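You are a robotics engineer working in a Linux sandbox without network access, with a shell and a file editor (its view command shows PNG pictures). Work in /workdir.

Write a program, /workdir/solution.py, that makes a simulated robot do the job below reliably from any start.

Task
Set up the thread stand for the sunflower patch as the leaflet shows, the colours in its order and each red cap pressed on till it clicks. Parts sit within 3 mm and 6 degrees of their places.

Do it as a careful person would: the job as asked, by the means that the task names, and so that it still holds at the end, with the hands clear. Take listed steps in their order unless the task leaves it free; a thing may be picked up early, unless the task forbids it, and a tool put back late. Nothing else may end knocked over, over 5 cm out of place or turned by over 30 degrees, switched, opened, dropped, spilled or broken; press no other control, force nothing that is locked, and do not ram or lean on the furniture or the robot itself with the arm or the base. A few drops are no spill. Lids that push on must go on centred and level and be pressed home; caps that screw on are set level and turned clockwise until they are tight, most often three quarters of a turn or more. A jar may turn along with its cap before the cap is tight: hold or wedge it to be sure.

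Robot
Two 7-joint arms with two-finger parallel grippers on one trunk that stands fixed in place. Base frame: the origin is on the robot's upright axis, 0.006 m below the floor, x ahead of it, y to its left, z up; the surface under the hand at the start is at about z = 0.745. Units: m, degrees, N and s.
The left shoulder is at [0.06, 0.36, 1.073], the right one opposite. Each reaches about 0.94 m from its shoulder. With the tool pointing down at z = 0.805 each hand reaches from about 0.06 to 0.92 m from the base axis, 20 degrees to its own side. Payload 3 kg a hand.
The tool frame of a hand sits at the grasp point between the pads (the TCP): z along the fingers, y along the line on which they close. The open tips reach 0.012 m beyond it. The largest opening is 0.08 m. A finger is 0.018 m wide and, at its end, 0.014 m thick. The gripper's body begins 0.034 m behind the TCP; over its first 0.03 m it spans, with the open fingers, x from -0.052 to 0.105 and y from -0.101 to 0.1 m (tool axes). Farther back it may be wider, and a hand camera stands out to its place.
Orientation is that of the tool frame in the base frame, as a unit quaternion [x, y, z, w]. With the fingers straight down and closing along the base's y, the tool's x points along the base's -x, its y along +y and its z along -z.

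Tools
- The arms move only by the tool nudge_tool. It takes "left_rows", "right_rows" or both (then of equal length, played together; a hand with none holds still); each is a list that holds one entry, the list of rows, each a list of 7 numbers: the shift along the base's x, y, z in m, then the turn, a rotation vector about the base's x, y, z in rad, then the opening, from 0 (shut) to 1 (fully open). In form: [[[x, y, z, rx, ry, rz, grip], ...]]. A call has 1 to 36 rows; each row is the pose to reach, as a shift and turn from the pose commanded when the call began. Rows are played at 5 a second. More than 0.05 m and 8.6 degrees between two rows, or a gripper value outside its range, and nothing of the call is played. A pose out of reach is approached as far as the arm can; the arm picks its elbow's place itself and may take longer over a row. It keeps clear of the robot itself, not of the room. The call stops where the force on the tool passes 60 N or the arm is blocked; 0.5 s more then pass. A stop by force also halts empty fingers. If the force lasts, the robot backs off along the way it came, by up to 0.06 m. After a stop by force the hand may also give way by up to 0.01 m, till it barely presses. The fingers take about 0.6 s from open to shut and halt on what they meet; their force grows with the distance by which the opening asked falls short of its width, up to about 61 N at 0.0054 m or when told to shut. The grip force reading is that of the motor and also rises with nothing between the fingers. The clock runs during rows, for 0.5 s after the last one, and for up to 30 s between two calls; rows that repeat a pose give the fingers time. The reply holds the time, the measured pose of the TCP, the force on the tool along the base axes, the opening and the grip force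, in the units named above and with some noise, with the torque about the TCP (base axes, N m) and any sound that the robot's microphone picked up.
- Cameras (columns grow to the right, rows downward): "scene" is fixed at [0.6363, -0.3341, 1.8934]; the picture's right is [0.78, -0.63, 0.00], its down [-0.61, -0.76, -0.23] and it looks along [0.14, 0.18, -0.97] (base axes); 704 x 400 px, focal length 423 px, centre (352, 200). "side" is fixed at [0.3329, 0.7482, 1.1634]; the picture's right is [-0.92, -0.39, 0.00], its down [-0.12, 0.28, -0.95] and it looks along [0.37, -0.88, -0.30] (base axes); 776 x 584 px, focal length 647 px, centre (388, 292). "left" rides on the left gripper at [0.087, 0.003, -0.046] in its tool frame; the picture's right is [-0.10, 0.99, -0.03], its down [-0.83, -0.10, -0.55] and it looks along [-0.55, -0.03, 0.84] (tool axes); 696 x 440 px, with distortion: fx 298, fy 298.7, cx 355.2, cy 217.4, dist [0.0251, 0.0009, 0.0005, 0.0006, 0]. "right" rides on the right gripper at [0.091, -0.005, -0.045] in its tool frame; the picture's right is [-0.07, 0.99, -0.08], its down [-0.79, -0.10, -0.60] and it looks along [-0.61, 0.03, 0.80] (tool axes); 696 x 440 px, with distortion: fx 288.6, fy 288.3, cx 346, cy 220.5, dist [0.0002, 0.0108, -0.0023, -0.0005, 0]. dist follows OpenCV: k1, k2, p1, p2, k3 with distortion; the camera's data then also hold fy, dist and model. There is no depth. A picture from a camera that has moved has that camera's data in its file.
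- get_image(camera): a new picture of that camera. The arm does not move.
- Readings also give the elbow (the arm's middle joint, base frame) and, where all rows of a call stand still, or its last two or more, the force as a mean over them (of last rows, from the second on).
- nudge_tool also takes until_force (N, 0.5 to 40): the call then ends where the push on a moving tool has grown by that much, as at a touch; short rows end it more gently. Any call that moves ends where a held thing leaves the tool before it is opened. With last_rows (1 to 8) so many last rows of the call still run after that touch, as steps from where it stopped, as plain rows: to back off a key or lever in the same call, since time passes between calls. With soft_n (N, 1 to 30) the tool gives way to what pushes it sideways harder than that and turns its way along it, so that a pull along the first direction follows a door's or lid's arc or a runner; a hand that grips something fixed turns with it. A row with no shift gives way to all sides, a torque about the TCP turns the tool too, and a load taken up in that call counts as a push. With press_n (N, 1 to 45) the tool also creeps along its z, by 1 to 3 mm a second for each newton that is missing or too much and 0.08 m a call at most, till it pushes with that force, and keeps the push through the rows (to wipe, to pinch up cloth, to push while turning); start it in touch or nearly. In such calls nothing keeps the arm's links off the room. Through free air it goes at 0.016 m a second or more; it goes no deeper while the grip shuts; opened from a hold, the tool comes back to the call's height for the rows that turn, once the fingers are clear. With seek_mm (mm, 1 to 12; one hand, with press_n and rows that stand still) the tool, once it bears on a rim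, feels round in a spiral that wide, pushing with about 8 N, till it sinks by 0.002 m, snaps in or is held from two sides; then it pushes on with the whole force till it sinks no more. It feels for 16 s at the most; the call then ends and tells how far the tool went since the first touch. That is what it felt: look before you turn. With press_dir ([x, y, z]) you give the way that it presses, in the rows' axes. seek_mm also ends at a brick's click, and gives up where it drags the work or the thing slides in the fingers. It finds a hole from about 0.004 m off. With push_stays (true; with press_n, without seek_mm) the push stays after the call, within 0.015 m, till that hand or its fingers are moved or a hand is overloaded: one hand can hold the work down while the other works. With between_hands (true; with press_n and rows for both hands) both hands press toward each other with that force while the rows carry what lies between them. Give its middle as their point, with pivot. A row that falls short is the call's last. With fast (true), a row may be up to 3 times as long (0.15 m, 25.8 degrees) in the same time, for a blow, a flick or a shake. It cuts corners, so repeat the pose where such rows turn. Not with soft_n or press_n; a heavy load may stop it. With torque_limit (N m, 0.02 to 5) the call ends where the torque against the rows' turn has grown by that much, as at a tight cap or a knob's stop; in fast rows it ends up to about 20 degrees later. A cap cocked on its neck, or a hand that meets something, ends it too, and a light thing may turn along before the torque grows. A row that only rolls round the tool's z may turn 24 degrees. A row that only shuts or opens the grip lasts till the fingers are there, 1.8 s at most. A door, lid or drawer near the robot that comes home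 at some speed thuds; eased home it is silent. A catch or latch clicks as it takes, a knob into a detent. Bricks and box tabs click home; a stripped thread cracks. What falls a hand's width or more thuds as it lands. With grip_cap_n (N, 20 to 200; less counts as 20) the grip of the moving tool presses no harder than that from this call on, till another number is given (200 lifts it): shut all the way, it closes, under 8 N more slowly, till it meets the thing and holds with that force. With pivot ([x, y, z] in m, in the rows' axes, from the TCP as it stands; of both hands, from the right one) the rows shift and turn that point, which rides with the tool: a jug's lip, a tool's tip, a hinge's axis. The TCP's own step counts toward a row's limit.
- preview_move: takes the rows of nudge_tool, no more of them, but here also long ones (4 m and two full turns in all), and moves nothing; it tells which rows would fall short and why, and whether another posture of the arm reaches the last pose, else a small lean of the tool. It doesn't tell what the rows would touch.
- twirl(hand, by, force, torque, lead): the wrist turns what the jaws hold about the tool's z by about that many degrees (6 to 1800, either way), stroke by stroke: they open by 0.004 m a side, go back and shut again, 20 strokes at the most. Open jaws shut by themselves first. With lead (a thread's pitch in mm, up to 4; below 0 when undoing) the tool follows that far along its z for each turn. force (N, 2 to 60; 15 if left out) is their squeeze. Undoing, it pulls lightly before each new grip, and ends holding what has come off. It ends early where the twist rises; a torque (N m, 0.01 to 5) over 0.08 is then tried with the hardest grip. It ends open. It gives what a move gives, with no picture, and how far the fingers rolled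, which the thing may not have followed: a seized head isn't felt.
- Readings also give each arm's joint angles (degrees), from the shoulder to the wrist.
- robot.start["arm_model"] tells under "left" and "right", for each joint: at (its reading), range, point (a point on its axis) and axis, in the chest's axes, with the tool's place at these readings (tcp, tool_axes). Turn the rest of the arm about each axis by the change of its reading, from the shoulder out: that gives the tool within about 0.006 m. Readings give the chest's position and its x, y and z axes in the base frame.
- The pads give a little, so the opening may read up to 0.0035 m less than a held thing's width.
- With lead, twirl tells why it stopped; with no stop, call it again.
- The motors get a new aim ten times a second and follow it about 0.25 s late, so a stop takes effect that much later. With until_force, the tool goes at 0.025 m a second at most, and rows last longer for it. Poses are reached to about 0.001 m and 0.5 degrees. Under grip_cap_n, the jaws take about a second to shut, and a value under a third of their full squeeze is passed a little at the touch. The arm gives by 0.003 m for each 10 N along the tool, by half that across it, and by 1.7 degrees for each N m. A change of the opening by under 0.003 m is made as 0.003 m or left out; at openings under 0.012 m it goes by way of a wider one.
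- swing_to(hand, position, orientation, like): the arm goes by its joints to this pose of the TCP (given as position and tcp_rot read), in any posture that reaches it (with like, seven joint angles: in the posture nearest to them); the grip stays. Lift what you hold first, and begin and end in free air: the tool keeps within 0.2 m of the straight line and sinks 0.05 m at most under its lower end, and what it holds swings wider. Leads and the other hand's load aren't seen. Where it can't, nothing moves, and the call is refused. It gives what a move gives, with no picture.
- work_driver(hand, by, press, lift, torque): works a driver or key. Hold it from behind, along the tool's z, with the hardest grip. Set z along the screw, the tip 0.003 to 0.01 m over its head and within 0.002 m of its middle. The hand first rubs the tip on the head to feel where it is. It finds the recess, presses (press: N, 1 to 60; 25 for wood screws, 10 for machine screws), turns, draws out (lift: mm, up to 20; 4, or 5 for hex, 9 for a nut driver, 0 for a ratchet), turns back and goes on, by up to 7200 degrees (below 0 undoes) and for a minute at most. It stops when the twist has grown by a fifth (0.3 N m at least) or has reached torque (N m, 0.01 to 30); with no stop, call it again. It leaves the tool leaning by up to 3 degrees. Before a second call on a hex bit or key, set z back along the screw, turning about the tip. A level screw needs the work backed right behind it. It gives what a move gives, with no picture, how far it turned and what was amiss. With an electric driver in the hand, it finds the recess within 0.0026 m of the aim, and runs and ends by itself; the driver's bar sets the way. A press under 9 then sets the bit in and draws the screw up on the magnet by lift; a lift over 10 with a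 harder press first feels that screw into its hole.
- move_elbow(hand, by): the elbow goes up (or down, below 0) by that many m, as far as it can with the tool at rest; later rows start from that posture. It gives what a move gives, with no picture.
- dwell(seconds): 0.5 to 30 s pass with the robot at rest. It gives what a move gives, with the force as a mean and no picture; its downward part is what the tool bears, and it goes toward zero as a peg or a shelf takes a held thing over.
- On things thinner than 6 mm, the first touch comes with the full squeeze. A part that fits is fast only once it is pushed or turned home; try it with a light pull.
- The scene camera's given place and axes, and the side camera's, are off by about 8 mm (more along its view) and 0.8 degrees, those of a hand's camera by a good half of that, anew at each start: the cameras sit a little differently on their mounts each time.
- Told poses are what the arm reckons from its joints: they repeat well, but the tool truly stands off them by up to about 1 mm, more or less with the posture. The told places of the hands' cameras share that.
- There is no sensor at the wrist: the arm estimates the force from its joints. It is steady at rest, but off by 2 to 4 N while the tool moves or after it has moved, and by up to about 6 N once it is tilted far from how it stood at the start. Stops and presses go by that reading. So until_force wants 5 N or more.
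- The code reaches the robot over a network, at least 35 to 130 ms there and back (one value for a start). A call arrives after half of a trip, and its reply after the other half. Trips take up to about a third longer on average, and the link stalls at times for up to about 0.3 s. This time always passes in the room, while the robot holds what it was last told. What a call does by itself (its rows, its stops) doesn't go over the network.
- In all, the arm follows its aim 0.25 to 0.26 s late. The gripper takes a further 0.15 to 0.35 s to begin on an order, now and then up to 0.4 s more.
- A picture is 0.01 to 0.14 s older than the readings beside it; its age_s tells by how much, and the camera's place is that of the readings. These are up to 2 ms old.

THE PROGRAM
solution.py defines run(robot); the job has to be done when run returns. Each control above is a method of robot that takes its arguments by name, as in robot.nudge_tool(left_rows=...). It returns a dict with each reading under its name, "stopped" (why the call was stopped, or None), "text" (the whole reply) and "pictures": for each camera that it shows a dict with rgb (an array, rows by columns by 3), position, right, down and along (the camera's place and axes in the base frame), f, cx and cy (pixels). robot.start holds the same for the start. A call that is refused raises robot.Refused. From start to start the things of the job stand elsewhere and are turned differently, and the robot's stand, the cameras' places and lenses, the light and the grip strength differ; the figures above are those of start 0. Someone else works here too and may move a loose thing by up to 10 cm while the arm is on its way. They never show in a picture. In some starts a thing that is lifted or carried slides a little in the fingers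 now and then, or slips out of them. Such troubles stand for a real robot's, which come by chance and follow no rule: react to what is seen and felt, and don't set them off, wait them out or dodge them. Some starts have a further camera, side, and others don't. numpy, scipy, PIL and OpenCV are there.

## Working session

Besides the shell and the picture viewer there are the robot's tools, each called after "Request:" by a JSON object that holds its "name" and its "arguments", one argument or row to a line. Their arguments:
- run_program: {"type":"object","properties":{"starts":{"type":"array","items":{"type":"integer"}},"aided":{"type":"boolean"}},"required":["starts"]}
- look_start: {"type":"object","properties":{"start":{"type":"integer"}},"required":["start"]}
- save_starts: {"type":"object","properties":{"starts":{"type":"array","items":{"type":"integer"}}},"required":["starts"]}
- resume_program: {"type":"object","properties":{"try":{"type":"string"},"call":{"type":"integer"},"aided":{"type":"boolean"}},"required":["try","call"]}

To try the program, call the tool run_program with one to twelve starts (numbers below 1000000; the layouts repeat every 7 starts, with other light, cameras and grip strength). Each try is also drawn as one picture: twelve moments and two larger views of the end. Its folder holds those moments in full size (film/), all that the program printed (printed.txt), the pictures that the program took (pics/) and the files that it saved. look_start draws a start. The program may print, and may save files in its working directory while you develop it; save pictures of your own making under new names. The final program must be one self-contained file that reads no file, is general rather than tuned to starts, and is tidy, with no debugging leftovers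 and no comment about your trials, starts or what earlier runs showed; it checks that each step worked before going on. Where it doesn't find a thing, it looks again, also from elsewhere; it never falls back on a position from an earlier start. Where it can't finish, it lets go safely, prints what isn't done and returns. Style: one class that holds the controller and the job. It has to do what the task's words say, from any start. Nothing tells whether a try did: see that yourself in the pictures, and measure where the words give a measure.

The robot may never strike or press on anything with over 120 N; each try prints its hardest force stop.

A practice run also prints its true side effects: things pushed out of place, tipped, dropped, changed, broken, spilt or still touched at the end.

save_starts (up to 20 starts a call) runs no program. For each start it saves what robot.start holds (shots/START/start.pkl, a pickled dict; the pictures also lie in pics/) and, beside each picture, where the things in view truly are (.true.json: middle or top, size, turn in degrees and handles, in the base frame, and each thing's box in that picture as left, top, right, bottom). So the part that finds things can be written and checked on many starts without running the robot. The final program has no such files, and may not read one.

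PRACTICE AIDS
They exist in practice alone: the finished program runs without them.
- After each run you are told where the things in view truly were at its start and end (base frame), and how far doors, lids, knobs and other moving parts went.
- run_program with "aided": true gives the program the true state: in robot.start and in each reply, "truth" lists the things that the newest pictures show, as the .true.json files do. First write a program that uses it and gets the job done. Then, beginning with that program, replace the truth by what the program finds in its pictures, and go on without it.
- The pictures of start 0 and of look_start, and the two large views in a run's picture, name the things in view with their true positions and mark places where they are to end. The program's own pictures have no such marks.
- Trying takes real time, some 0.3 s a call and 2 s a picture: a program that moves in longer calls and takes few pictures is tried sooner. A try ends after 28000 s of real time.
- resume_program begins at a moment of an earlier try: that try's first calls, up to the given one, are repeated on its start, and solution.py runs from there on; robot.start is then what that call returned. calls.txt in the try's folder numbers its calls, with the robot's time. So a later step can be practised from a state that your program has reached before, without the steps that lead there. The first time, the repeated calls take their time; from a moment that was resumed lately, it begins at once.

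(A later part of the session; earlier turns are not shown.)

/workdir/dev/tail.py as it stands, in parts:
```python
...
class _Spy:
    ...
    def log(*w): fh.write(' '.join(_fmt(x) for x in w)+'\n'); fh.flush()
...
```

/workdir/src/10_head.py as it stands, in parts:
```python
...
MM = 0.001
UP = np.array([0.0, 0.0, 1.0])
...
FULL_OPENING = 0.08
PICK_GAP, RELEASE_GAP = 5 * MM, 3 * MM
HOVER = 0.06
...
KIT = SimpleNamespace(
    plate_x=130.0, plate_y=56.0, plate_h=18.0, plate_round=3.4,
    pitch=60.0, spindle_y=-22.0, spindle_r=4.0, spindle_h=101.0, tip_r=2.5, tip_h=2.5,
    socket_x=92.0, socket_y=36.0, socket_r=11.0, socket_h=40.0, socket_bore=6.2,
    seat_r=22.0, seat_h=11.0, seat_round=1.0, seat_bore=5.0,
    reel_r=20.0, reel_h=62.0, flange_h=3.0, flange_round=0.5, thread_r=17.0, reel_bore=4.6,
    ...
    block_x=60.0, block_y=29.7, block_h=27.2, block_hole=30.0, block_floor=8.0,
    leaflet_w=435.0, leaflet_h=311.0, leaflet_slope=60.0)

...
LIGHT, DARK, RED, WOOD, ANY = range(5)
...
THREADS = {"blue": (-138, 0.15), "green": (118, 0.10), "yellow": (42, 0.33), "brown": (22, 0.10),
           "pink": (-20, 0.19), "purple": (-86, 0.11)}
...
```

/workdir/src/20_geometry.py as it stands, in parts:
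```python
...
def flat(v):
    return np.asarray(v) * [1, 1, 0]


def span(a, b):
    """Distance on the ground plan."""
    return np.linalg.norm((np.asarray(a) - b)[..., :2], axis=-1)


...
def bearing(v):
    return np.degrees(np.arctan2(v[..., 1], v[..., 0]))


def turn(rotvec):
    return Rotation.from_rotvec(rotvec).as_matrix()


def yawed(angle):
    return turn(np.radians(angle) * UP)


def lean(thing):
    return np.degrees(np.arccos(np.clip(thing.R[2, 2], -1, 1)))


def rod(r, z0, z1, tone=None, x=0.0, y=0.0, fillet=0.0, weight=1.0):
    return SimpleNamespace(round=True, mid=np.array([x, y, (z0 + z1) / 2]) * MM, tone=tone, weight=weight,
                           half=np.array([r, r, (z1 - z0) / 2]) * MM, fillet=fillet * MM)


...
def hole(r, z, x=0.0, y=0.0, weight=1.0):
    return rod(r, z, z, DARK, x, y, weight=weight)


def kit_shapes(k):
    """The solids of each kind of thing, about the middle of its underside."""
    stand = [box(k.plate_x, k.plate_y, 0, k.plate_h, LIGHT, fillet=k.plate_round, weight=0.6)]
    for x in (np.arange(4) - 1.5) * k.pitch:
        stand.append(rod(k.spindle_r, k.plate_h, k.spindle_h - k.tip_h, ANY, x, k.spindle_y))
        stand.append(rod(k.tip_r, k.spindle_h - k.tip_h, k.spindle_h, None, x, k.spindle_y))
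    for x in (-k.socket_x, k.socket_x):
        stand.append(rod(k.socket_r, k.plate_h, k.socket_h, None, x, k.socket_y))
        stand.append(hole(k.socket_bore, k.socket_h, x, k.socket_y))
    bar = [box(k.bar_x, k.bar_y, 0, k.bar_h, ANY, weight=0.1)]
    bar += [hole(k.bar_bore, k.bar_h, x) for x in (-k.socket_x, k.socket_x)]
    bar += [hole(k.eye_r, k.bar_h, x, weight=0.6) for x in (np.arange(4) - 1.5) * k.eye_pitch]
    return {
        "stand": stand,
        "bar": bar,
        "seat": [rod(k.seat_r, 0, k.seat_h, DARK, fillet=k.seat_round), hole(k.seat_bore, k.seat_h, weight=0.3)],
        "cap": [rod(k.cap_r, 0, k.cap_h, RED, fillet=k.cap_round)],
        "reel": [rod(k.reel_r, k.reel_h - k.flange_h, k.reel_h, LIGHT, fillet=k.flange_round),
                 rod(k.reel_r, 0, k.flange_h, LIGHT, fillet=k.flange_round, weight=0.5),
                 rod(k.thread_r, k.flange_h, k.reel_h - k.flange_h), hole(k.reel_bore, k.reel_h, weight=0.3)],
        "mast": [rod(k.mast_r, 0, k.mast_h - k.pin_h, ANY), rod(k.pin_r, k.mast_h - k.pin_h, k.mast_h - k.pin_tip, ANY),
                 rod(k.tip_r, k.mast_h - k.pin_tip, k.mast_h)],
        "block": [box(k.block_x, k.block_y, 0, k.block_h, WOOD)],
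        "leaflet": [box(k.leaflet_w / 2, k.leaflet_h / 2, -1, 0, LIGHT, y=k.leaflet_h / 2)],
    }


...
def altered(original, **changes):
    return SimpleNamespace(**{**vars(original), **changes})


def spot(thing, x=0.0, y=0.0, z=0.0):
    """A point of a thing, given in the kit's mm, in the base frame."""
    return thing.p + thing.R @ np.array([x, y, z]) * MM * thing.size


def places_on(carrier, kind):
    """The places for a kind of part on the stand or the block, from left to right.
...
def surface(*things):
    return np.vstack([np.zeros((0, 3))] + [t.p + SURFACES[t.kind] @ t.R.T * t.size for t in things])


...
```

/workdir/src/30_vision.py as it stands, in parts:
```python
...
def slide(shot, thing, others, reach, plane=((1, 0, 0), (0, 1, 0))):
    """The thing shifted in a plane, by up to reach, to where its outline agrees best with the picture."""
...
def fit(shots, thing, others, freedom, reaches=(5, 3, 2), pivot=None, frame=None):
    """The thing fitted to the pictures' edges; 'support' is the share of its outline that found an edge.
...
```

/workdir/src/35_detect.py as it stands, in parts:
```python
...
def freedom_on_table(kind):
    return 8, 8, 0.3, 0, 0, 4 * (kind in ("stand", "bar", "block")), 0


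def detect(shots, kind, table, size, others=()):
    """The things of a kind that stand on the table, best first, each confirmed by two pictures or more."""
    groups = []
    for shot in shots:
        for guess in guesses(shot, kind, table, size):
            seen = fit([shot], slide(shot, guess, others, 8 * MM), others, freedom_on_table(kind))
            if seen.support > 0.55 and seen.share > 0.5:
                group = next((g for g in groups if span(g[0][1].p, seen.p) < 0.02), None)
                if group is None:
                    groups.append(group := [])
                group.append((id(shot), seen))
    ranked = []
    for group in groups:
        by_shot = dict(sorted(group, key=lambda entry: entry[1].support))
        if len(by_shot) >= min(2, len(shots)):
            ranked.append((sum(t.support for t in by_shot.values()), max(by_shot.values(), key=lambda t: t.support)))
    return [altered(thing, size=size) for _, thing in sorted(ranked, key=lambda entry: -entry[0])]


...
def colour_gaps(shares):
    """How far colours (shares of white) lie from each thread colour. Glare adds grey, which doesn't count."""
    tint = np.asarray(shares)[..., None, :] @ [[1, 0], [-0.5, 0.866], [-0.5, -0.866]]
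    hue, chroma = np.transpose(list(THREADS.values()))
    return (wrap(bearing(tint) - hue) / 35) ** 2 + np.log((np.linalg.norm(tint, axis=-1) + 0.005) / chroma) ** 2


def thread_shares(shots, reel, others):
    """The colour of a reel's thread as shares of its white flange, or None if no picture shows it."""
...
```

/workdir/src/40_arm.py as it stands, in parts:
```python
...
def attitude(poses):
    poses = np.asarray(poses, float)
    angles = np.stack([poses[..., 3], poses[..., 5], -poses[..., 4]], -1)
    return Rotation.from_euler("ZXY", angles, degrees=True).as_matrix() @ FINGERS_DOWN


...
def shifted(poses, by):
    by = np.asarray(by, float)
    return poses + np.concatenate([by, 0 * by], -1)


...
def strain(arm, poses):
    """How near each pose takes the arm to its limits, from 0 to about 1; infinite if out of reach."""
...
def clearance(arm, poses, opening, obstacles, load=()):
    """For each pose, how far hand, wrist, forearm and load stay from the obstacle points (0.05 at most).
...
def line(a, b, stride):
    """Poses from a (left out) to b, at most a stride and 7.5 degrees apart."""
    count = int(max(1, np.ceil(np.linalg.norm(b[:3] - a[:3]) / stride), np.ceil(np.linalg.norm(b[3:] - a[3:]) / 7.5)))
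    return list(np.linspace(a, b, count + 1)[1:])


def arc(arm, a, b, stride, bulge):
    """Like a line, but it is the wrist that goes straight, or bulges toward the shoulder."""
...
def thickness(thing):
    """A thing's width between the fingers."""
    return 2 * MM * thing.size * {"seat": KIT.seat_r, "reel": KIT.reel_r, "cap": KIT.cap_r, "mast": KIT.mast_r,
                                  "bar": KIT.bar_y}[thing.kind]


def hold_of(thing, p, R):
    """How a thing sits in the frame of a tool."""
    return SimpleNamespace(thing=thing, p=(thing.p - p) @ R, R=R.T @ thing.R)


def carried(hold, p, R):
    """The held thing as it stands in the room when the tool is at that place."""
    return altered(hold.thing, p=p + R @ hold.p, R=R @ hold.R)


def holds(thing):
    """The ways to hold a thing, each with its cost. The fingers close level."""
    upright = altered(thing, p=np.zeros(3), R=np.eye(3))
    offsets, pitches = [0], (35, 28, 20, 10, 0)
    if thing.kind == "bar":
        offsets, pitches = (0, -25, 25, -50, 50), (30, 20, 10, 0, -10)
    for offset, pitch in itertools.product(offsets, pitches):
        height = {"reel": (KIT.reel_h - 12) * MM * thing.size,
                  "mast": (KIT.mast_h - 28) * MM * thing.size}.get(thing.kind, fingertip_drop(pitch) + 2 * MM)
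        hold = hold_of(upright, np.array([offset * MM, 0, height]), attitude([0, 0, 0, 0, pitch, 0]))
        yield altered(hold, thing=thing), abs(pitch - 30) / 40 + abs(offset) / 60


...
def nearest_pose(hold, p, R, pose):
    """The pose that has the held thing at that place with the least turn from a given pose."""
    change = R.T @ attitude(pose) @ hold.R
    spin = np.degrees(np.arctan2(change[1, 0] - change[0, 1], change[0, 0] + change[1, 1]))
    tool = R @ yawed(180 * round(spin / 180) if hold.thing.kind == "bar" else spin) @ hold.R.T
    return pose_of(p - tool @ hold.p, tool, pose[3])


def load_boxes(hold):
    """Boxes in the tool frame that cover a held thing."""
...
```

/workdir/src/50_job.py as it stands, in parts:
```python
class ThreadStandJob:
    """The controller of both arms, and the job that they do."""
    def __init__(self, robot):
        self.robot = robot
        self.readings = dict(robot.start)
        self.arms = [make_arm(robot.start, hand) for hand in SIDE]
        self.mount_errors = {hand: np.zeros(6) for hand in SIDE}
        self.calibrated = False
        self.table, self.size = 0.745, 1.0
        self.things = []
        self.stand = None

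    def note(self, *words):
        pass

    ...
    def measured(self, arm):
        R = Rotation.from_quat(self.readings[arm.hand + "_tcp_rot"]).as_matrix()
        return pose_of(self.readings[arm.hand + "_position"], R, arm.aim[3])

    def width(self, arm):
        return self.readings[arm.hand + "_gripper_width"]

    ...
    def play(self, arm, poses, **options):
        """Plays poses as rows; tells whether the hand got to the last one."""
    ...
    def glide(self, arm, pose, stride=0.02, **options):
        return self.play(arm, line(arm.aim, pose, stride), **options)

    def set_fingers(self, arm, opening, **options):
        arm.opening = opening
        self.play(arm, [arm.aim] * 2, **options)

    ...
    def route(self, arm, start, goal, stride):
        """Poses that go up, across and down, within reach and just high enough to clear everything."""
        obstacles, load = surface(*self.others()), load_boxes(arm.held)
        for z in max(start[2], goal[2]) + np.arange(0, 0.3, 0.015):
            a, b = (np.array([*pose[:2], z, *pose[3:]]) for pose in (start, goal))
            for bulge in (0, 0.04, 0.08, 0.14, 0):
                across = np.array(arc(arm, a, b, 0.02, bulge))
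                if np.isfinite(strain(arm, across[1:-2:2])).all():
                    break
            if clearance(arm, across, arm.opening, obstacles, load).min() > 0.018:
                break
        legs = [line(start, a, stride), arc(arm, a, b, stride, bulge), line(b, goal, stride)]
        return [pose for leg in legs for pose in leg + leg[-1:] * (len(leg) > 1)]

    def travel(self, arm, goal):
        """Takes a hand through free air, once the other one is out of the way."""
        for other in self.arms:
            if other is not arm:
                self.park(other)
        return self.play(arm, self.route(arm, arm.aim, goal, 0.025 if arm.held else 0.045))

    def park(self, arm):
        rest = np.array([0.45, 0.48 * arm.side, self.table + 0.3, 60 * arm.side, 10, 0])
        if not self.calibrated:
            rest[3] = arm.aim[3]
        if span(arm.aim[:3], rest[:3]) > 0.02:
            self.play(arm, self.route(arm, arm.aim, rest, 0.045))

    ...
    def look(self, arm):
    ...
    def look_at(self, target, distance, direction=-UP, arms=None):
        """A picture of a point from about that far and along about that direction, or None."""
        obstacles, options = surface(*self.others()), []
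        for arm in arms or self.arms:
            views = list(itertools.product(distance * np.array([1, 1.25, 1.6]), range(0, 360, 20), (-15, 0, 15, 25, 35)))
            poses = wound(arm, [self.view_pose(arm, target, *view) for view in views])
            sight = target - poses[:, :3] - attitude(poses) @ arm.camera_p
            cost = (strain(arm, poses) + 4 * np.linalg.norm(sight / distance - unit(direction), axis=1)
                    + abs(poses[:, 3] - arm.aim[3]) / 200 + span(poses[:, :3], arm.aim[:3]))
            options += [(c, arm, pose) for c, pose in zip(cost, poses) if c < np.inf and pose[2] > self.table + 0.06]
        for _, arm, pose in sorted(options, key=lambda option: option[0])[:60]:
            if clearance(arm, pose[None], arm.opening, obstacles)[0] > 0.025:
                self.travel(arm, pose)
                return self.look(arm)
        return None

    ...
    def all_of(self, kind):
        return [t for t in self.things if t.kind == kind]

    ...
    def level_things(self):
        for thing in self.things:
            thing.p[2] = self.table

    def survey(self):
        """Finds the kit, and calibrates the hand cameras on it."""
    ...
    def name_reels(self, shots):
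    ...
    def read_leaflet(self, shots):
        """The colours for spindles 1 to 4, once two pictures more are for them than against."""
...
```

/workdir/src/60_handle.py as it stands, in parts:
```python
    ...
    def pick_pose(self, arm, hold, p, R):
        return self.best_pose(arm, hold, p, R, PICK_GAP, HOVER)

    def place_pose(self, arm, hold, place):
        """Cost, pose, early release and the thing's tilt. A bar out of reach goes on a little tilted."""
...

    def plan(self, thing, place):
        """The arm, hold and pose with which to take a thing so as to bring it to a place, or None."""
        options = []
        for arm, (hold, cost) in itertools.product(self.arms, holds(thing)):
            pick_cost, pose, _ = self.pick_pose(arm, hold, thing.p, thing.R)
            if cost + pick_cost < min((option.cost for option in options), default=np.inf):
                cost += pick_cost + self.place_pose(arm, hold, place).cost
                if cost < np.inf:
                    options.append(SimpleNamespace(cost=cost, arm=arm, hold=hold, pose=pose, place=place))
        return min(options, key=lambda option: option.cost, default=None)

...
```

```bash
cd /workdir && python3 - <<'E'
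s=open('/workdir/src/10_head.py').read()
old=s[s.index("    plate_x="):s.index("    leaflet_w=")]
s=s.replace(old,'''    plate_x=129.8, plate_y=55.8, plate_h=18.0, plate_round=3.2,
    pitch=60.0, spindle_y=-22.0, spindle_r=3.9, spindle_h=101.0, tip_r=2.5, tip_h=2.5,
    socket_x=92.0, socket_y=36.0, socket_r=11.0, socket_h=40.0, socket_bore=6.2,
    seat_r=22.0, seat_h=11.0, seat_round=1.7, seat_bore=5.2,
    reel_r=19.85, reel_h=62.0, flange_h=3.0, thread_r=17.0, reel_bore=4.5,
    cap_r=13.7, cap_h=13.0, cap_round=2.0, cap_bore=4.2,
    mast_r=5.8, mast_h=156.0, pin_r=4.0, pin_h=16.0, pin_tip=5.0,
    bar_x=110.0, bar_y=9.0, bar_h=13.0, bar_bore=4.1, eye_r=1.7, eye_pitch=40.0,
    block_x=59.8, block_y=29.3, block_h=28.0, block_hole=30.0, block_floor=8.0,
''')
open('/workdir/src/10_head.py','w').write(s)
s=open('/workdir/src/20_geometry.py').read()
old=s[s.index('        "reel": [rod'):s.index('        "mast": [rod')]
s=s.replace(old,'''        "reel": [rod(k.reel_r, k.reel_h - k.flange_h, k.reel_h, LIGHT), hole(k.reel_bore, k.reel_h, weight=0.3),
                 rod(k.thread_r, k.flange_h, k.reel_h - k.flange_h), rod(k.reel_r, 0, k.flange_h, LIGHT, weight=0.5)],
''')
open('/workdir/src/20_geometry.py','w').write(s)

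s=open('/workdir/src/35_detect.py').read()
s=s.replace('''        if len(by_shot) >= min(2, len(shots)):
''','''        if len(by_shot) > 1 or any(t.support > 0.85 and t.share > 0.75 for t in by_shot.values()):
''').replace("best first, each confirmed by two pictures or more.","best first: seen very clearly, or in several pictures.")
open('/workdir/src/35_detect.py','w').write(s)

s=open('/workdir/src/40_arm.py').read()
s=s.replace('''"reel": (KIT.reel_h - 12) * MM * thing.size,''','''"reel": (KIT.reel_h - 18) * MM * thing.size,''')
open('/workdir/src/40_arm.py','w').write(s)

s=open('/workdir/src/50_job.py').read()
old=s[s.index("        for z in max(start[2]"):s.index("    def travel(")]
s=s.replace(old,'''        for z in min(start[2], goal[2]) + np.arange(0, 0.36, 0.012):
            a, b = (shifted(pose, max(z - pose[2], 0) * UP) for pose in (start, goal))
            for bulge in (0, 0.04, 0.08, 0.14, 0):
                across = np.array([a] + arc(arm, a, b, 0.02, bulge))
                if np.isfinite(strain(arm, across[2:-2:2])).all():
                    break
            if clearance(arm, across, arm.opening, obstacles, load).min() > 0.018:
                break
        legs = [line(start, a, stride), arc(arm, a, b, stride, bulge), line(b, goal, stride / 2)]
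        return [pose for leg in legs for pose in leg + leg[-1:] * (len(leg) > 1)]

''')
s=s.replace("if clearance(arm, pose[None], arm.opening, obstacles)[0] > 0.025:","if clearance(arm, pose[None], arm.opening, obstacles, load_boxes(arm.held))[0] > 0.025:")
s=s.replace("for arm in arms or self.arms:","for arm in arms or [arm for arm in self.arms if arm.held] or self.arms:")
s=s.replace('''        """Takes a hand through free air, once the other one is out of the way."""
''','''        """Takes a hand through free air, once the other one is out of the way."""
        self.working = arm
''').replace('''        self.stand = None

''','''        self.stand = None
        self.working = None

''',1)
open('/workdir/src/50_job.py','w').write(s)

s=open('/workdir/src/60_handle.py').read()
s=s[:s.index("    def plan(")]
s+='''    def plan(self, thing, place, posed=None):
        """The arm, hold and pose with which to take a thing so as to bring it to a place, or None."""
        posed, options = posed or thing, []
        for arm, (hold, cost) in itertools.product(self.arms, holds(thing)):
            pick_cost, pose, _ = self.pick_pose(arm, hold, posed.p, posed.R)
            cost += pick_cost + 0.25 * (arm is not self.working)
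            if cost < min((option.cost for option in options), default=np.inf):
                cost += self.place_pose(arm, hold, place).cost
                if cost < np.inf:
                    options.append(SimpleNamespace(cost=cost, arm=arm, hold=hold, pose=pose, place=place))
        return min(options, key=lambda option: option.cost, default=None)

    def occupant(self, place):
        return next((t for t in self.things if t.place and t.place.carrier is place.carrier
                     and t.place.at == place.at), None)

    def stopovers(self, thing):
        """Places where a thing may be set down for a while, the best for both arms first."""
        if thing.kind == "mast":
            places = [place for carrier in (*self.all_of("block"), self.stand) for place in places_on(carrier, "mast")]
            return [place for place in places if not self.occupant(place)]
        obstacles = surface(*self.others(thing))
        spots = np.array([(x, y, self.table) for x in np.arange(0.5, 0.9, 0.03) for y in np.arange(-0.45, 0.46, 0.03)
                          if cv2.pointPolygonTest(self.work_area, (x, y), False) > 0])
        options = []
        for p, yaw in itertools.product(spots, (90, 60, 120) if thing.kind == "bar" else (0,)):
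            ground = altered(thing, p=p, R=yawed(yaw), kind="table")
            length = np.linspace(-1, 1, 7) * KIT.bar_x if thing.kind == "bar" else [0]
            room = min(span(obstacles, spot(ground, x)).min() for x in length)
            if room > 0.045:
                options.append((span(p, [0.66, 0, 0]) - 2 * min(room, 0.1), ground))
        return [SimpleNamespace(carrier=ground, at=(0, 0, 0), depth=0)
                for _, ground in sorted(options, key=lambda option: option[0])[:24:2]]

    def plan_stopover(self, thing, place):
        """The first leg of a way on which the thing is set down once and taken anew, or None."""
        for stop in self.stopovers(thing):
            there = altered(thing, p=spot(stop.carrier, *stop.at), R=stop.carrier.R)
            first = self.plan(thing, place, there) and self.plan(thing, stop)
            if first:
                return first
        return None

    # ------------------------------------------------------------ keeping track of things

    def update(self, thing, seen):
        """Takes over where a thing was seen on the ground plan; what sits on it goes along."""
        change = seen.R @ thing.R.T
        thing.p, thing.R = flat(seen.p) + thing.p * UP, yawed(bearing(change[:, 0])) @ thing.R
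        for part in self.things:
            if part.place and part.place.carrier is thing:
                part.p, part.R = spot(thing, *part.place.at), thing.R

    def occluders(self, shot, thing):
        return self.others(thing) + [carried(arm.held, shot.p, shot.R) for arm in self.arms if arm.held]

    def measure(self, shot, thing):
        """A thing as a picture shows it at or very near its known place."""
        others = self.occluders(shot, thing)
        turns = thing.kind in ("stand", "bar", "block") or lean(thing) % 180 > 10
        return fit([shot], slide(shot, thing, others, 3 * MM), others, (3, 3, 0.7, 0.1, 0.1, 2 * turns, 0), (4, 3, 2))

    def all_in_place(self, shot, wanted):
        """Measures the things around a wanted one, and searches for those that have gone; tells if none has."""
        gone = []
        for thing in self.others():
            if not thing.place and thing.kind != "leaflet" and span(surface(thing), wanted.p).min() < 0.12:
                seen = self.measure(shot, thing)
                if thing is wanted or seen.support < 0.65: self.note("measure", thing.kind, (seen.p - thing.p) / MM, seen.support, seen.share)
                if seen.share > 0.5 or thing is wanted:
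                    if seen.support > 0.55:
                        self.update(thing, seen)
                    elif seen.support < 0.4 or thing is wanted:
                        gone.append(thing)
        for thing in gone:
            self.find_again(thing, [shot])
        return not gone

    def recognise(self, shots, thing):
        """A missing thing as the pictures show it, or None."""
        others, found = self.others(thing), []
        for z in (self.table, spot(self.stand, z=KIT.plate_h)[2]):
            for seen in detect(shots, thing.kind, z, self.size, others):
                seen = fit(shots, seen, others, freedom_on_table(thing.kind))
                shares = thread_shares(shots, seen, others) if thing.kind == "reel" else None
                right = shares is None or list(THREADS)[colour_gaps(shares).argmin()] == thing.colour
                self.note("candidate", seen.p, seen.support, right)
                if right and seen.support > 0.6:
                    found.append(seen)
        return max(found, key=lambda seen: seen.support - span(seen.p, thing.p), default=None)

    def find_again(self, thing, shots=()):
        """Looks for a thing that was moved or has fallen: where it was last, then all around."""
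        shots = list(shots)
        views = [(0, 0, 0.3, 0.4, 0), (0, 0, 0.3, 0, 0.5), (0, 0, 0.35, 0, -0.5), (-0.12, 0, 0.4, 0, 0),
                 (0, 0.2, 0.4, 0.3, 0), (0, -0.2, 0.4, 0.3, 0), (0.12, 0, 0.45, 0.6, 0)]
        for x, y, distance, *direction in views:
            shot = self.look_at(flat(thing.p) + [x, y, self.table], distance, np.array([*direction, -1]))
            shots += [shot] if shot else []
            seen = len(shots) > 1 and self.recognise(shots[-3:], thing)
            if seen:
                self.note("found again", thing.kind, thing.p, seen.p, lean(seen))
                thing.p, thing.R = seen.p, seen.R
                self.update(thing, seen)
                return
        raise RuntimeError(f"a {thing.kind} was lost and not found again")

    def measure_hold(self, arm, shot):
        """Finds how the held thing sits in the fingers now: it may have slid."""
        thing = carried(arm.held, shot.p, shot.R)
        freedom = 2, 0.5, 2, 0.3, 2, 0.3, 0
        seen = fit([shot], thing, [], freedom, (3, 2, 2), shot.p, shot.R)
        first = seen
        for tip in (0, 5, -5, 10, -10):
            R = turn(np.radians(tip) * shot.R[:, 1])
            guess = slide(shot, altered(thing, p=shot.p + R @ (thing.p - shot.p), R=R @ thing.R), [], 0.011, shot.R.T[::2])
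            guess = fit([shot], guess, [], freedom, (6, 4, 2, 2), shot.p, shot.R)
            if guess.support > seen.support + 0.08:
                seen = guess
        hold = altered(hold_of(seen, shot.p, shot.R), thing=arm.held.thing)
        self.note("hold", thing.kind, (seen.p - thing.p) / MM, np.degrees(Rotation.from_matrix(hold.R @ arm.held.R.T).as_rotvec()), first.support, seen.support, seen.share)
        arm.held = hold

    # ------------------------------------------------------------ taking and putting

    def rise(self, arm, by):
        self.glide(arm, shifted(arm.aim, by * UP), 0.012)

    def still_holding(self, arm):
        """Tells whether the thing is in the fingers; if it has slipped out, it is searched for."""
        if arm.held and self.width(arm) < 0.5 * thickness(arm.held.thing):
            thing, now = arm.held.thing, self.measured(arm)
            self.note("LOST", thing.kind, now)
            thing.p = flat(carried(arm.held, now[:3], attitude(now)).p) + self.table * UP
            arm.held, arm.opening = None, FULL_OPENING
            self.rise(arm, 0.05)
            self.find_again(thing)
        return arm.held is not None

    def take(self, plan):
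        """Takes a thing up; tells whether it is in the hand."""
        arm, thing = plan.arm, plan.hold.thing
        arm.opening = thickness(thing) + 2 * PICK_GAP
        self.travel(arm, shifted(plan.pose, HOVER * UP))
        if not self.all_in_place(self.look(arm), thing.place.carrier if thing.place else thing):
            return False
        pose = nearest_pose(plan.hold, thing.p, thing.R, plan.pose)
        above = shifted(pose, (HOVER - 0.01) * UP)
        if self.play(arm, line(arm.aim, above, 5 * MM) + line(above, pose, 5 * MM), until_force=9):
            self.set_fingers(arm, 0, grip_cap_n=40)
            self.note("gripped", thing.kind, self.width(arm) / MM, thickness(thing) / MM, (self.measured(arm) - pose)[:3] / MM)
            if 0.7 < self.width(arm) / thickness(thing) < 1.15:
                now = self.measured(arm)
                arm.held = hold_of(thing, now[:3], attitude(now))
                arm.held.p[1] = 0
                depth, thing.place = thing.place.depth if thing.place else 0, None
                self.glide(arm, shifted(arm.aim, (depth + 0.02) * UP), 6 * MM)
                return self.still_holding(arm)
            self.set_fingers(arm, max(thickness(thing), self.width(arm)) + 2 * PICK_GAP)
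        self.rise(arm, HOVER)
        return False

    def let_go(self, arm):
        self.set_fingers(arm, max(thickness(arm.held.thing), self.width(arm)) + 2 * RELEASE_GAP)
        arm.held = None
        self.rise(arm, 0.05)

    def aim_at(self, arm, place):
        """Brings the held thing over its place and measures both in one picture. Gives the way in, or None."""
        for _ in range(3):
            way = self.place_pose(arm, arm.held, place)
            if way.pose is None:
                break
            view = shifted(way.pose, (place.depth + 0.022) * UP)
            if arm.held.thing.kind == "bar" and place.depth:  # it would hide the stand
                view = shifted(view, 0.03 * yawed(view[3])[:, 0] - 0.08 * place.carrier.R[:, 1] + 0.01 * UP)
            self.travel(arm, view)
            if not self.still_holding(arm):
                break
            shot, carrier = self.look(arm), place.carrier
            self.measure_hold(arm, shot)
            if place.depth:
                carrier = self.measure(shot, place.carrier)
                self.note("measure", carrier.kind, (carrier.p - place.carrier.p) / MM, carrier.support, carrier.share)
                if carrier.support < 0.55:
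                    self.find_again(place.carrier)
                    continue
                self.update(place.carrier, carrier)
            pose = nearest_pose(arm.held, spot(carrier, *place.at), carrier.R @ way.tilt, way.pose)
            if np.linalg.norm(pose[:3] - way.pose[:3]) < 3 * MM and abs(pose - way.pose)[3:].max() < 3:
                return altered(way, pose=pose)
        return None

    def lower(self, arm, place, way):
        """Lowers the held thing into its place, feeling for the hole if it meets a rim; tells whether it went in."""
        def at(height):
            return shifted(way.pose, height * UP)

        def left():
            return self.measured(arm)[2] - way.pose[2] - way.early

        above, end = at(place.depth + 4 * MM), at(way.early or -1 * MM)
        inside = at(max(place.depth - 7 * MM, 0))
        over = at(max(arm.aim[2] - way.pose[2] - 4 * MM, place.depth + 0.01))
        self.play(arm, line(arm.aim, over, 0.015) + line(over, above, 7 * MM))
        self.note("above", (self.measured(arm) - above)[:3] / MM)
        if self.still_holding(arm):
            self.play(arm, line(above, inside, 1.5 * MM) + line(inside, end, 3.5 * MM), until_force=9)
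        self.note("down", left() / MM, "of", place.depth / MM, "early", way.early / MM, (self.measured(arm) - way.pose)[:2] / MM)
        return self.still_holding(arm) and left() < 4 * MM

    def press_home(self, arm):
        """Presses straight down, ever harder, till the cap clicks; tells whether it did."""
        for force in (25, 35, 45):
            self.play(arm, [arm.aim] * 7, press_n=force, press_dir=[0, 0, -1])
            if "snap" in self.readings["text"] or "click" in self.readings["text"]:
                return True
        return False

    def put(self, arm, place):
        """Puts the held thing in a place; tells whether the hand is empty afterwards."""
        thing = arm.held.thing
        for _ in range(4):
            way = self.aim_at(arm, place)
            if way is None or self.lower(arm, place, way) or not arm.held:
                break
            self.rise(arm, way.pose[2] + place.depth + 0.02 - arm.aim[2])
            way = None
        if way and arm.held:
            if thing.kind == "cap" and place.depth:
                thing.clicked = self.press_home(arm)
                self.note("pressed", thing.clicked, (self.measured(arm) - way.pose)[:3] / MM)
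            self.let_go(arm)
            thing.p, thing.R, thing.place = spot(place.carrier, *place.at), place.carrier.R, place if place.depth else None
            seen = fit([self.look(arm)], thing, self.others(thing), (1, 1, 5, 1, 1, 0, 0))
            self.note("placed", thing.kind, (seen.p - thing.p) / MM, lean(seen), seen.support, seen.share)
        return arm.held is None

    def mount(self, kind, place, colour):
        """Gets a part of a kind into its place on the stand."""
        for _ in range(8):
            if self.occupant(place):
                return
            parts = [t for t in self.all_of(kind) if not any(t is done for done in self.mounted)
                     and (kind != "reel" or t.colour == colour)]
            parts.sort(key=lambda t: -t.p[1])
            plans = (planner(thing, place) for planner in (self.plan, self.plan_stopover) for thing in parts)
            plan = next(filter(None, plans), None)
            if plan is None:
                raise RuntimeError(f"no {kind} is within reach")
            self.note("plan", kind, place.at[0], plan.arm.hand, plan.cost, plan.pose, "" if plan.place is place else "STOPOVER")
            if self.take(plan) and not self.put(plan.arm, plan.place):
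                if not any(self.put(plan.arm, stop) for stop in self.stopovers(plan.hold.thing)):
                    break
        raise RuntimeError(f"a {kind} would not go into its place")

'''
open('/workdir/src/60_handle.py','w').write(s)
s=open('/workdir/src/50_job.py').read()
s=s.replace('''        for thing in self.things:
            thing.place = None
''','''        self.work_area = cv2.convexHull(np.float32([t.p[:2] for t in self.things]))
        for thing in self.things:
            thing.place = None
''').replace('''        self.working = None
''','''        self.working = None
        self.work_area = None
        self.mounted = []
''',1)
open('/workdir/src/50_job.py','w').write(s)
E
cat > src/90_run.py <<'E'
    def run(self):
        shots = self.survey()
        self.name_reels(shots)
        order = self.read_leaflet(shots)
        for kind in ("seat", "reel", "cap", "mast", "bar"):
            for place, colour in zip(places_on(self.stand, kind), order):
                self.mount(kind, place, colour)
                self.mounted.append(self.occupant(place))
        for arm in self.arms:
            self.park(arm)


def run(robot):
    ThreadStandJob(robot).run()
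E
./build.sh
```

```text
(no output)
```

Request:
{"name": "run_program", "arguments": {
  "starts": [1,2,3],
  "aided": true
}}

```text
start 1: the program ran to its end; ended at 481 s after 238 calls; force stops 0; side effects: none; picture: runs/006_start1/film.png
truly, at the start (base frame, m): thread stand base middle [0.768, 0.183, 0.78], turned -90.0 degrees; reel seat middle [0.584, 0.03, 0.736], turned -120.0 degrees; brown embroidery reel middle [0.716, 0.482, 0.761], turned -110.0 degrees; reel seat middle [0.626, -0.179, 0.736], turned -88.0 degrees; yellow embroidery reel middle [0.829, 0.418, 0.761], turned -65.0 degrees; reel seat middle [0.625, -0.058, 0.736], turned -65.0 degrees; green embroidery reel middle [0.594, 0.378, 0.761], turned -111.0 degrees; reel seat middle [0.72, -0.228, 0.736], turned -108.0 degrees; blue embroidery reel middle [0.717, 0.367, 0.761], turned -78.0 degrees; guide mast middle [0.856, -0.101, 0.814], turned 22.0 degrees; guide mast middle [0.876, -0.156, 0.814], turned 102.0 degrees; thread guide bar middle [0.59, 0.205, 0.737], turned -85.0 degrees; reel cap middle [0.737, -0.048, 0.737], turned -125.0 degrees; reel cap middle [0.742, 0.005, 0.737], turned -75.0 degrees; reel cap middle [0.796, -0.058, 0.737], turned -36.0 degrees; reel cap middle [0.785, -0.192, 0.737], turned -71.0 degrees
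truly, at the end (base frame, m): thread stand base middle [0.768, 0.183, 0.78], turned -90.0 degrees; reel seat middle [0.746, 0.27, 0.754], turned -132.0 degrees; brown embroidery reel middle [0.746, 0.27, 0.789], turned -159.0 degrees; reel seat middle [0.747, 0.154, 0.754], turned -63.0 degrees; yellow embroidery reel middle [0.746, 0.212, 0.789], turned -40.0 degrees; reel seat middle [0.746, 0.212, 0.754], turned -50.0 degrees; green embroidery reel middle [0.746, 0.153, 0.789], turned -92.0 degrees; reel seat middle [0.746, 0.096, 0.754], turned -79.0 degrees; blue embroidery reel middle [0.747, 0.095, 0.789], turned -95.0 degrees; guide mast middle [0.802, 0.272, 0.824], turned 44.0 degrees; guide mast middle [0.803, 0.094, 0.824], turned 132.0 degrees; thread guide bar middle [0.803, 0.183, 0.89], turned -90.0 degrees; reel cap middle [0.746, 0.212, 0.826], turned -94.0 degrees; reel cap middle [0.746, 0.27, 0.826], turned -60.0 degrees; reel cap middle [0.747, 0.153, 0.826], turned -30.0 degrees; reel cap middle [0.747, 0.095, 0.826], turned -62.0 degrees

start 2: the program ran to its end; ended at 232 s after 101 calls; force stops 0; side effects: none; picture: runs/006_start2/film.png
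truly, at the start (base frame, m): thread stand base middle [0.782, -0.091, 0.787], turned -131.0 degrees; reel seat middle [0.56, -0.301, 0.743], turned -121.0 degrees; green embroidery reel middle [0.735, 0.117, 0.768], turned -63.0 degrees; reel seat middle [0.585, -0.384, 0.743], turned -112.0 degrees; brown embroidery reel middle [0.784, 0.249, 0.768], turned -90.0 degrees; reel seat middle [0.687, -0.334, 0.743], turned -87.0 degrees; blue embroidery reel middle [0.878, 0.091, 0.768], turned -92.0 degrees; reel seat middle [0.651, -0.442, 0.743], turned -101.0 degrees; yellow embroidery reel middle [0.924, 0.198, 0.768], turned -88.0 degrees; guide mast middle [0.848, -0.41, 0.822], turned 52.0 degrees; guide mast middle [0.848, -0.469, 0.822], turned 9.0 degrees; thread guide bar middle [0.624, -0.133, 0.744], turned -122.0 degrees; reel cap middle [0.839, -0.294, 0.744], turned -53.0 degrees; reel cap middle [0.76, -0.267, 0.744], turned -75.0 degrees; reel cap middle [0.634, -0.307, 0.744], turned -99.0 degrees; reel cap middle [0.715, -0.491, 0.744], turned -54.0 degrees
truly, at the end (base frame, m): thread stand base middle [0.782, -0.091, 0.787], turned -131.0 degrees; reel seat middle [0.824, -0.01, 0.761], turned -103.0 degrees; green embroidery reel middle [0.825, -0.01, 0.797], turned -63.0 degrees; reel seat middle [0.746, -0.099, 0.761], turned -51.0 degrees; brown embroidery reel middle [0.785, -0.055, 0.797], turned -94.0 degrees; reel seat middle [0.785, -0.055, 0.761], turned -61.0 degrees; blue embroidery reel middle [0.878, 0.091, 0.768], turned -92.0 degrees; reel seat middle [0.707, -0.144, 0.761], turned -60.0 degrees; yellow embroidery reel middle [0.924, 0.198, 0.768], turned -88.0 degrees; guide mast middle [0.848, -0.41, 0.822], turned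 52.0 degrees; guide mast middle [0.848, -0.469, 0.822], turned 9.0 degrees; thread guide bar middle [0.624, -0.133, 0.744], turned -122.0 degrees; reel cap middle [0.839, -0.294, 0.744], turned -53.0 degrees; reel cap middle [0.76, -0.267, 0.744], turned -75.0 degrees; reel cap middle [0.634, -0.307, 0.744], turned -99.0 degrees; reel cap middle [0.715, -0.491, 0.744], turned -54.0 degrees
e 1413, in run
    else: job.run()
          ~~~~~~~^^
  File "solution.py", line 1367, in run
    self.mount(kind, place, colour)
    ~~~~~~~~~~^^^^^^^^^^^^^^^^^^^^^
  File "solution.py", line 1354, in mount
    raise RuntimeError(f"no {kind} is within reach")
RuntimeError: no reel is within reach

start 3: the program ran to its end; ended at 455 s after 211 calls; force stops 0; side effects: none; picture: runs/006_start3/film.png
truly, at the start (base frame, m): thread stand base middle [0.808, -0.103, 0.786], turned -73.0 degrees; reel seat middle [0.538, -0.237, 0.741], turned -120.0 degrees; brown embroidery reel middle [0.646, 0.163, 0.767], turned -115.0 degrees; reel seat middle [0.538, -0.351, 0.741], turned -104.0 degrees; yellow embroidery reel middle [0.785, 0.186, 0.767], turned -57.0 degrees; reel seat middle [0.621, -0.356, 0.741], turned -90.0 degrees; blue embroidery reel middle [0.702, 0.121, 0.767], turned -134.0 degrees; reel seat middle [0.584, -0.428, 0.741], turned -93.0 degrees; green embroidery reel middle [0.615, 0.069, 0.767], turned -86.0 degrees; guide mast middle [0.866, -0.357, 0.822], turned -177.0 degrees; guide mast middle [0.883, -0.415, 0.822], turned 35.0 degrees; thread guide bar middle [0.652, -0.134, 0.742], turned -104.0 degrees; reel cap middle [0.741, -0.314, 0.742], turned -135.0 degrees; reel cap middle [0.687, -0.37, 0.742], turned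 -91.0 degrees; reel cap middle [0.695, -0.43, 0.742], turned -115.0 degrees; reel cap middle [0.724, -0.524, 0.742], turned -51.0 degrees
truly, at the end (base frame, m): thread stand base middle [0.807, -0.103, 0.786], turned -73.0 degrees; reel seat middle [0.761, -0.023, 0.759], turned -100.0 degrees; brown embroidery reel middle [0.76, -0.023, 0.796], turned -73.0 degrees; reel seat middle [0.778, -0.08, 0.759], turned -74.0 degrees; yellow embroidery reel middle [0.778, -0.08, 0.796], turned -111.0 degrees; reel seat middle [0.795, -0.138, 0.759], turned -28.0 degrees; blue embroidery reel middle [0.795, -0.138, 0.796], turned 176.0 degrees; reel seat middle [0.812, -0.195, 0.759], turned -51.0 degrees; green embroidery reel middle [0.813, -0.195, 0.796], turned -134.0 degrees; guide mast middle [0.815, -0.004, 0.832], turned -146.0 degrees; guide mast middle [0.869, -0.18, 0.832], turned 54.0 degrees; thread guide bar middle [0.842, -0.093, 0.9], turned -73.0 degrees; reel cap middle [0.76, -0.023, 0.834], turned -104.0 degrees; reel cap middle [0.778, -0.08, 0.834], turned -38.0 degrees; reel cap middle [0.795, -0.138, 0.834], turned -68.0 degrees; reel cap middle [0.813, -0.195, 0.834], turned -12.0 degrees
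```

```bash
cd /workdir; cat > dev/brief.sh <<'E'
#!/bin/bash
# compact view of a run's log
for d in "$@"; do echo "== $d"; python3 - $d <<'P'
import sys,re
out=[]
for l in open(sys.argv[1]+'/log.txt'):
    l=l.rstrip()
    if l.startswith('  #'):
        m=re.search(r'q\[[-0-9, ]*\] (.*)$',l)
        if 'REFUSED' in l: out.append('\n   !'+l[:200])
        elif m and m.group(1).strip():
            t=m.group(1); F=re.search(r'F(\[.*?\])',l).group(1)
            if 'force on the tool changed' in t: t='touch'+(' '+re.search(r'heard[^\']*',t).group(0) if 'heard' in t else '')
            out.append(' <'+l.split()[0]+' '+t.strip()[:110]+(F if 'snap' in t else '')+'>')
        continue
    l=re.sub(r'^\[\d+\] ','',l); l=re.sub(r'(\d\.\d)\d+',r'\1',l) if l.split()[:1] in (['down'],['gripped'],['pressed']) else re.sub(r'(\d\.\d\d)\d+',r'\1',l) if not l.startswith(('calib','found','LOST','cand')) else l
    l=re.sub(r' +',' ',l).replace('[ ','[')
    k=l.split()[0] if l.split() else ''
    if k in('stock','above','table','reel','leaflet','pressed'): continue
    if k=='calibrated': l=l[:25]
    if k=='measure':
        if float(l.split()[-2])>0.65: continue
    if k=='gripped': l='w'+l.split()[2]
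    if k=='down': l='down '+l.split()[1]
    if k=='plan': w=l.replace('[','').replace(']','').split(); l='\n'+' '.join(w[1:5]+[w[8].split('.')[0],w[9].split('.')[0]]+w[11:])
    if k in('hold','placed'): l=re.sub(r'(\[[^\]]*\])',lambda m:re.sub(r'(\d\.\d)\d+',r'\1',m.group(1)),' '.join([k]+l.split()[2:]))
    out.append(' '+l)
print(''.join(out))
P
done
E
chmod +x dev/brief.sh; dev/brief.sh runs/006_*
```

```text
== runs/006_start1
 calibrated 0.7298 0.9674  calibrated 0.7303 0.9673  
seat -90.00 left 1.13 2 28 w41.6 hold [0.6 0.0 0.4] [0.0 0.1 0.0] 0.87 0.87 0.81 down 0.4 placed [0.1 0.2 0.9] 0.01 1.00 0.65 
seat -30.00 left 1.08 -13 28 w41.1 hold [0.7 0.0 0.5 ] [-0.0 0.0 -0.0] 0.85 0.85 0.81 down -0.4 placed [-0.0 0.6 1.2] 0.06 0.90 0.72 
seat 30.00 left 1.05 -24 28 w41.6 hold [1.3 0.0 0.5] [0.0 0.0 0.0] 0.87 0.87 0.80 down 0.4 placed [0.5 0.7 0.5] 0.06 0.94 0.76 
seat 90.00 right 1.16 -9 28 w40.8 hold [0.1 0.3 0.6] [0.0 -0.1 0.0 ] 0.87 0.87 0.80 down -0.5 placed [-0.3 -0.0 0.8] 0.02 0.90 0.65 
reel -90.00 left 0.85 48 28 measure reel [0. 0. 0.] 0.00 0.00 w34.8 hold [0.6 0.2 0.5] [-0.0 -0.1 -0.0] 0.72 0.72 0.77 down 0.6 placed [0.8 0.1 1.7 ] 0.16 0.74 0.85 
reel -30.00 left 0.89 25 20 w34.8 hold [0.3 0.6 0.7] [-0.0 -0.3 -0.0] 0.88 0.88 0.75 down 0.1 placed [0.4 0.4 -0.5 ] 0.30 0.96 0.61 
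reel 30.00 left 0.93 29 20 w33.3 hold [0.3 0.4 0.4] [-0.0 -0.4 -0.0] 0.83 0.83 0.75 down 0.0 placed [0.2 0.3 0.5] 0.23 0.95 0.62 
reel 90.00 left 1.26 69 20 w33.8 hold [0.2 0.6 0.7] [-0.0 -0.3 -0.0] 0.82 0.82 0.75 down 0.0 placed [0.1 -0.3 0.3] 0.35 0.95 0.62 
cap -90.00 left 1.17 40 28 measure cap [0.61 -1.85 0. ] 0.00 1.00 candidate [0.6663 -0.0356 0.7303] 0.6737 True found again cap [0.7416 0.0051 0.7303] [0.6663 -0.0356 0.7303] 0.0000 
cap -90.00 left 0.90 -16 28 w26.0 hold [1.6 0.1 1.0] [0.0 0.2 0.0] 0.94 0.94 0.59 down 2.2 <#135 ['heard: snap'][1.5, 0.6, 23.8]> placed [0.5 -0.1 2.3] 0.04 1.00 1.00 
cap -30.00 left 0.95 -10 28 w26.0 hold [1.4 0.1 1.1] [0.0 -0.0 0.0] 0.94 0.94 0.59 <#147 touch> down 10.5 hold [0.0 -0.0 -0.0] [0.0 -0.0 0.0] 0.89 0.89 0.61 down 2.6 <#154 ['heard: snap'][-6.6, 2.7, 33.5]> placed [0.8 0.4 2.4] 0.08 1.00 1.00 
cap 30.00 left 1.29 -5 28 measure block [-0.13 0.10 1.56] 0.58 0.77 w26.0 hold [1.3 0.1 0.8] [0.0 0.1 0.0] 1.00 1.00 0.59 down 2.5 <#169 ['heard: snap'][-6.0, 3.1, 46.1]> placed [0.8 -0.0 2.6 ] 0.03 0.98 1.00 
cap 90.00 right 1.19 -9 28 w26.0 hold [0.9 0.2 0.9] [0.0 0.0 0.0] 0.94 0.94 0.59 down 2.4 <#183 ['heard: snap'][-8.1, -10.4, 24.7]> placed [0.5 -0.0 2.9 ] 0.14 1.00 1.00 
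mast -92.00 right 0.22 0 35 STOPOVER w11.4 hold [0.2 0.8 1.4] [0.0 -0.1 0.0] 0.80 0.80 0.72 down 1.7 placed [0.0 0.3 1.6] 0.21 0.80 0.80 
mast -92.00 left 0.34 0 28 w11.4 hold [0.0 0.2 0.6] [0.0 -0.0 0.0] 0.77 0.77 0.77 down 0.9 placed [0.2 -0.4 2.2 ] 0.26 0.86 0.81 
mast 92.00 right 0.42 -9 28 w11.7 hold [0.2 0.7 1.2] [-0.0 -0.0 -0.0] 0.79 0.79 0.73 down 1.0 placed [0.0 -0.1 1.7] 0.16 0.81 0.80 
bar 0 left 1.32 95 20 w16.6 hold [-0.0 -0.0 0.2] [0.0 0.2 0.0 ] 0.63 0.63 0.41 down 0.4 placed [0.0 -0.7 0.3] 0.18 0.81 0.75 cpu 39.58
== runs/006_start2
 calibrated 0.7372 0.9854  calibrated 0.7363 0.9860  
seat -90.00 left 1.24 -28 28 w42.5 hold [0.0 -0.0 0.1] [-0.0 -0.2 -0.0] 0.78 0.78 0.55 down 0.1 placed [-0.0 -0.1 0.8] 0.01 0.87 0.64 
seat -30.00 right 1.55 -16 20 measure seat [0. 0. 0.] 0.00 0.00 w42.0 hold [0.0 -0.1 -0.0] [-0.0 -0.2 -0.0] 0.90 0.90 0.81 down -0.0 placed [-0.0 -0.4 0.8] 0.11 0.96 0.69 
seat 30.00 right 1.33 -51 28 w42.5 hold [0.6 -0.0 0.2] [-0.0 0.1 -0.0] 0.87 0.87 0.81 down -0.2 placed [-0.3 0.1 0.9] 0.02 0.98 0.65 
seat 90.00 right 0.97 -42 28 w42.5 hold [0.4 -0.2 0.2 ] [-0.0 0.0 -0.0] 0.84 0.84 0.82 down 0.1 placed [-0.1 0.0 1.2] 0.01 0.89 0.64 
reel -90.00 right 0.74 11 20 w34.0 hold [-0.1 -0.0 0.5] [-0.0 -0.4 -0.0 ] 0.76 0.76 0.60 down -0.6 placed [0.6 -0.3 1.0] 0.35 0.92 0.86 
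reel -30.00 left 1.26 32 20 measure reel [-1.28 -2.14 -0.00] 0.03 1.00 candidate [0.7287 0.3124 0.7365] 0.9313 True found again reel [0.7832 0.2489 0.7363] [0.7287 0.3124 0.7365] 0.0000 
reel -30.00 left 0.89 11 20 w34.5 hold [0.0 -0.0 0.7 ] [0.0 -0.2 0.0] 0.85 0.85 0.46 down -0.1 placed [-0.1 -0.1 0.9] 0.08 0.91 0.83 Traceback (most recent call last):  File "solution.py", line 1413, in run  else: job.run()  ~~~~~~~^^  File "solution.py", line 1367, in run  self.mount(kind, place, colour)  ~~~~~~~~~~^^^^^^^^^^^^^^^^^^^^^  File "solution.py", line 1354, in mount  raise RuntimeError(f"no {kind} is within reach") RuntimeError: no reel is within reach  cpu 34.82
== runs/006_start3
 calibrated 0.7371 0.9932  calibrated 0.7357 0.9937  
seat -90.00 left 0.92 -33 28 w42.9 hold [-0.7 0.0 -0.5] [-0.0 0.3 -0.0] 0.87 0.87 0.81 down 0.1 placed [0.5 -0.0 0.3] 0.08 0.90 0.75 
seat -30.00 left 1.36 -43 28 w42.9 hold [-0.2 -0.0 -0.4] [-0.0 0.2 -0.0] 0.79 0.79 0.81 down -0.0 placed [0.0 0.1 -0.1] 0.01 0.89 0.64 
seat 30.00 right 1.53 -41 28 measure bar [0. 0. 0.] 0.00 0.00 w41.8 hold [0.3 -0.1 -0.1 ] [-0.0 -0.3 -0.0] 0.80 0.80 0.64 down -0.0 placed [-0.0 -0.3 0.8] 0.05 0.97 0.68 
seat 90.00 right 1.29 -54 28 w42.2 hold [0.3 -0.2 0.0] [-0.0 0.0 -0.0] 0.71 0.71 0.64 down -0.1 placed [-0.4 -0.0 0.6] 0.03 0.92 0.65 
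reel -90.00 right 0.63 -36 28 w35.0 hold [1.4 0.0 2.0 ] [0.0 0.5 0.0 ] 0.72 0.72 0.51 down 0.0 placed [-0.1 0.0 0.4] 0.06 0.86 0.62 
reel -30.00 left 1.21 24 20 w35.3 hold [0.8 -0.3 0.5] [0.0 -0.3 0.0] 0.71 0.71 0.71 down -0.1 placed [0.5 0.1 0.2] 0.29 0.91 0.62 
reel 30.00 right 1.20 19 20 w35.3 hold [0.0 -0.1 0.1] [0.1 -0.8 0.0] 0.80 0.80 0.51 down 0.2 placed [0.3 -0.0 0.1] 0.19 0.91 0.62 
reel 90.00 right 0.80 14 20 w35.0 hold [0.0 -0.3 0.1] [0.1 -0.5 0.0] 0.74 0.74 0.52 down 0.0 placed [0.7 -0.2 0.3] 0.68 0.88 0.68 
cap -90.00 right 0.93 -14 28 w27.0 hold [0.9 0.0 -0.1] [-0.0 0.3 -0.0] 0.97 0.97 0.62 down 1.5 <#132 ['heard: snap'][-3.6, -1.0, 25.1]> placed [0.5 0.2 1.8 ] 0.04 0.98 1.00 
cap -30.00 right 1.03 -36 28 w27.0 hold [1.1 0.1 -0.0] [-0.0 0.3 -0.0] 0.95 0.95 0.64 down 2.7 <#145 ['heard: snap'][-2.7, -1.8, 24.7]> placed [0.9 -0.0 1.2] 0.02 0.96 1.00 
cap 30.00 right 0.95 -29 28 w27.0 hold [0.9 0.0 -0.1] [-0.0 0.4 -0.0] 0.94 0.94 0.62 down 2.1 <#158 ['heard: snap'][-3.4, -2.4, 24.1]> placed [0.8 -0.0 1.5] 0.02 0.96 1.00 
cap 90.00 right 1.05 -31 28 w26.6 hold [0.7 -0.0 -0.2] [-0.0 0.0 -0.0] 0.92 0.92 0.61 down 1.7 <#171 ['heard: snap'][-3.2, 0.2, 24.8]> placed [0.9 0.1 1.3] 0.03 1.00 1.00 
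mast -92.00 right 0.11 -20 28 w11.8 hold [0.7 0.4 0.6] [0.0 0.1 0.0] 0.71 0.71 0.62 down 0.6 placed [0.1 0.0 1.5] 0.34 0.68 0.80 
mast 92.00 right 0.09 -23 28 w11.8 hold [0.8 -0.1 -0.2] [-0.0 0.3 -0.0] 0.69 0.69 0.60 down -0.4 placed [0.2 0.1 1.4] 0.44 0.85 0.81 
bar 0 right 4.61 -103 -0 w17.1 hold [-0.0 -0.4 -0.5] [-0.0 0.0 0.1 ] 0.82 0.82 0.44 down 0.2 placed [0.7 0.8 -0.0] 0.23 0.99 0.76 cpu 37.54
```

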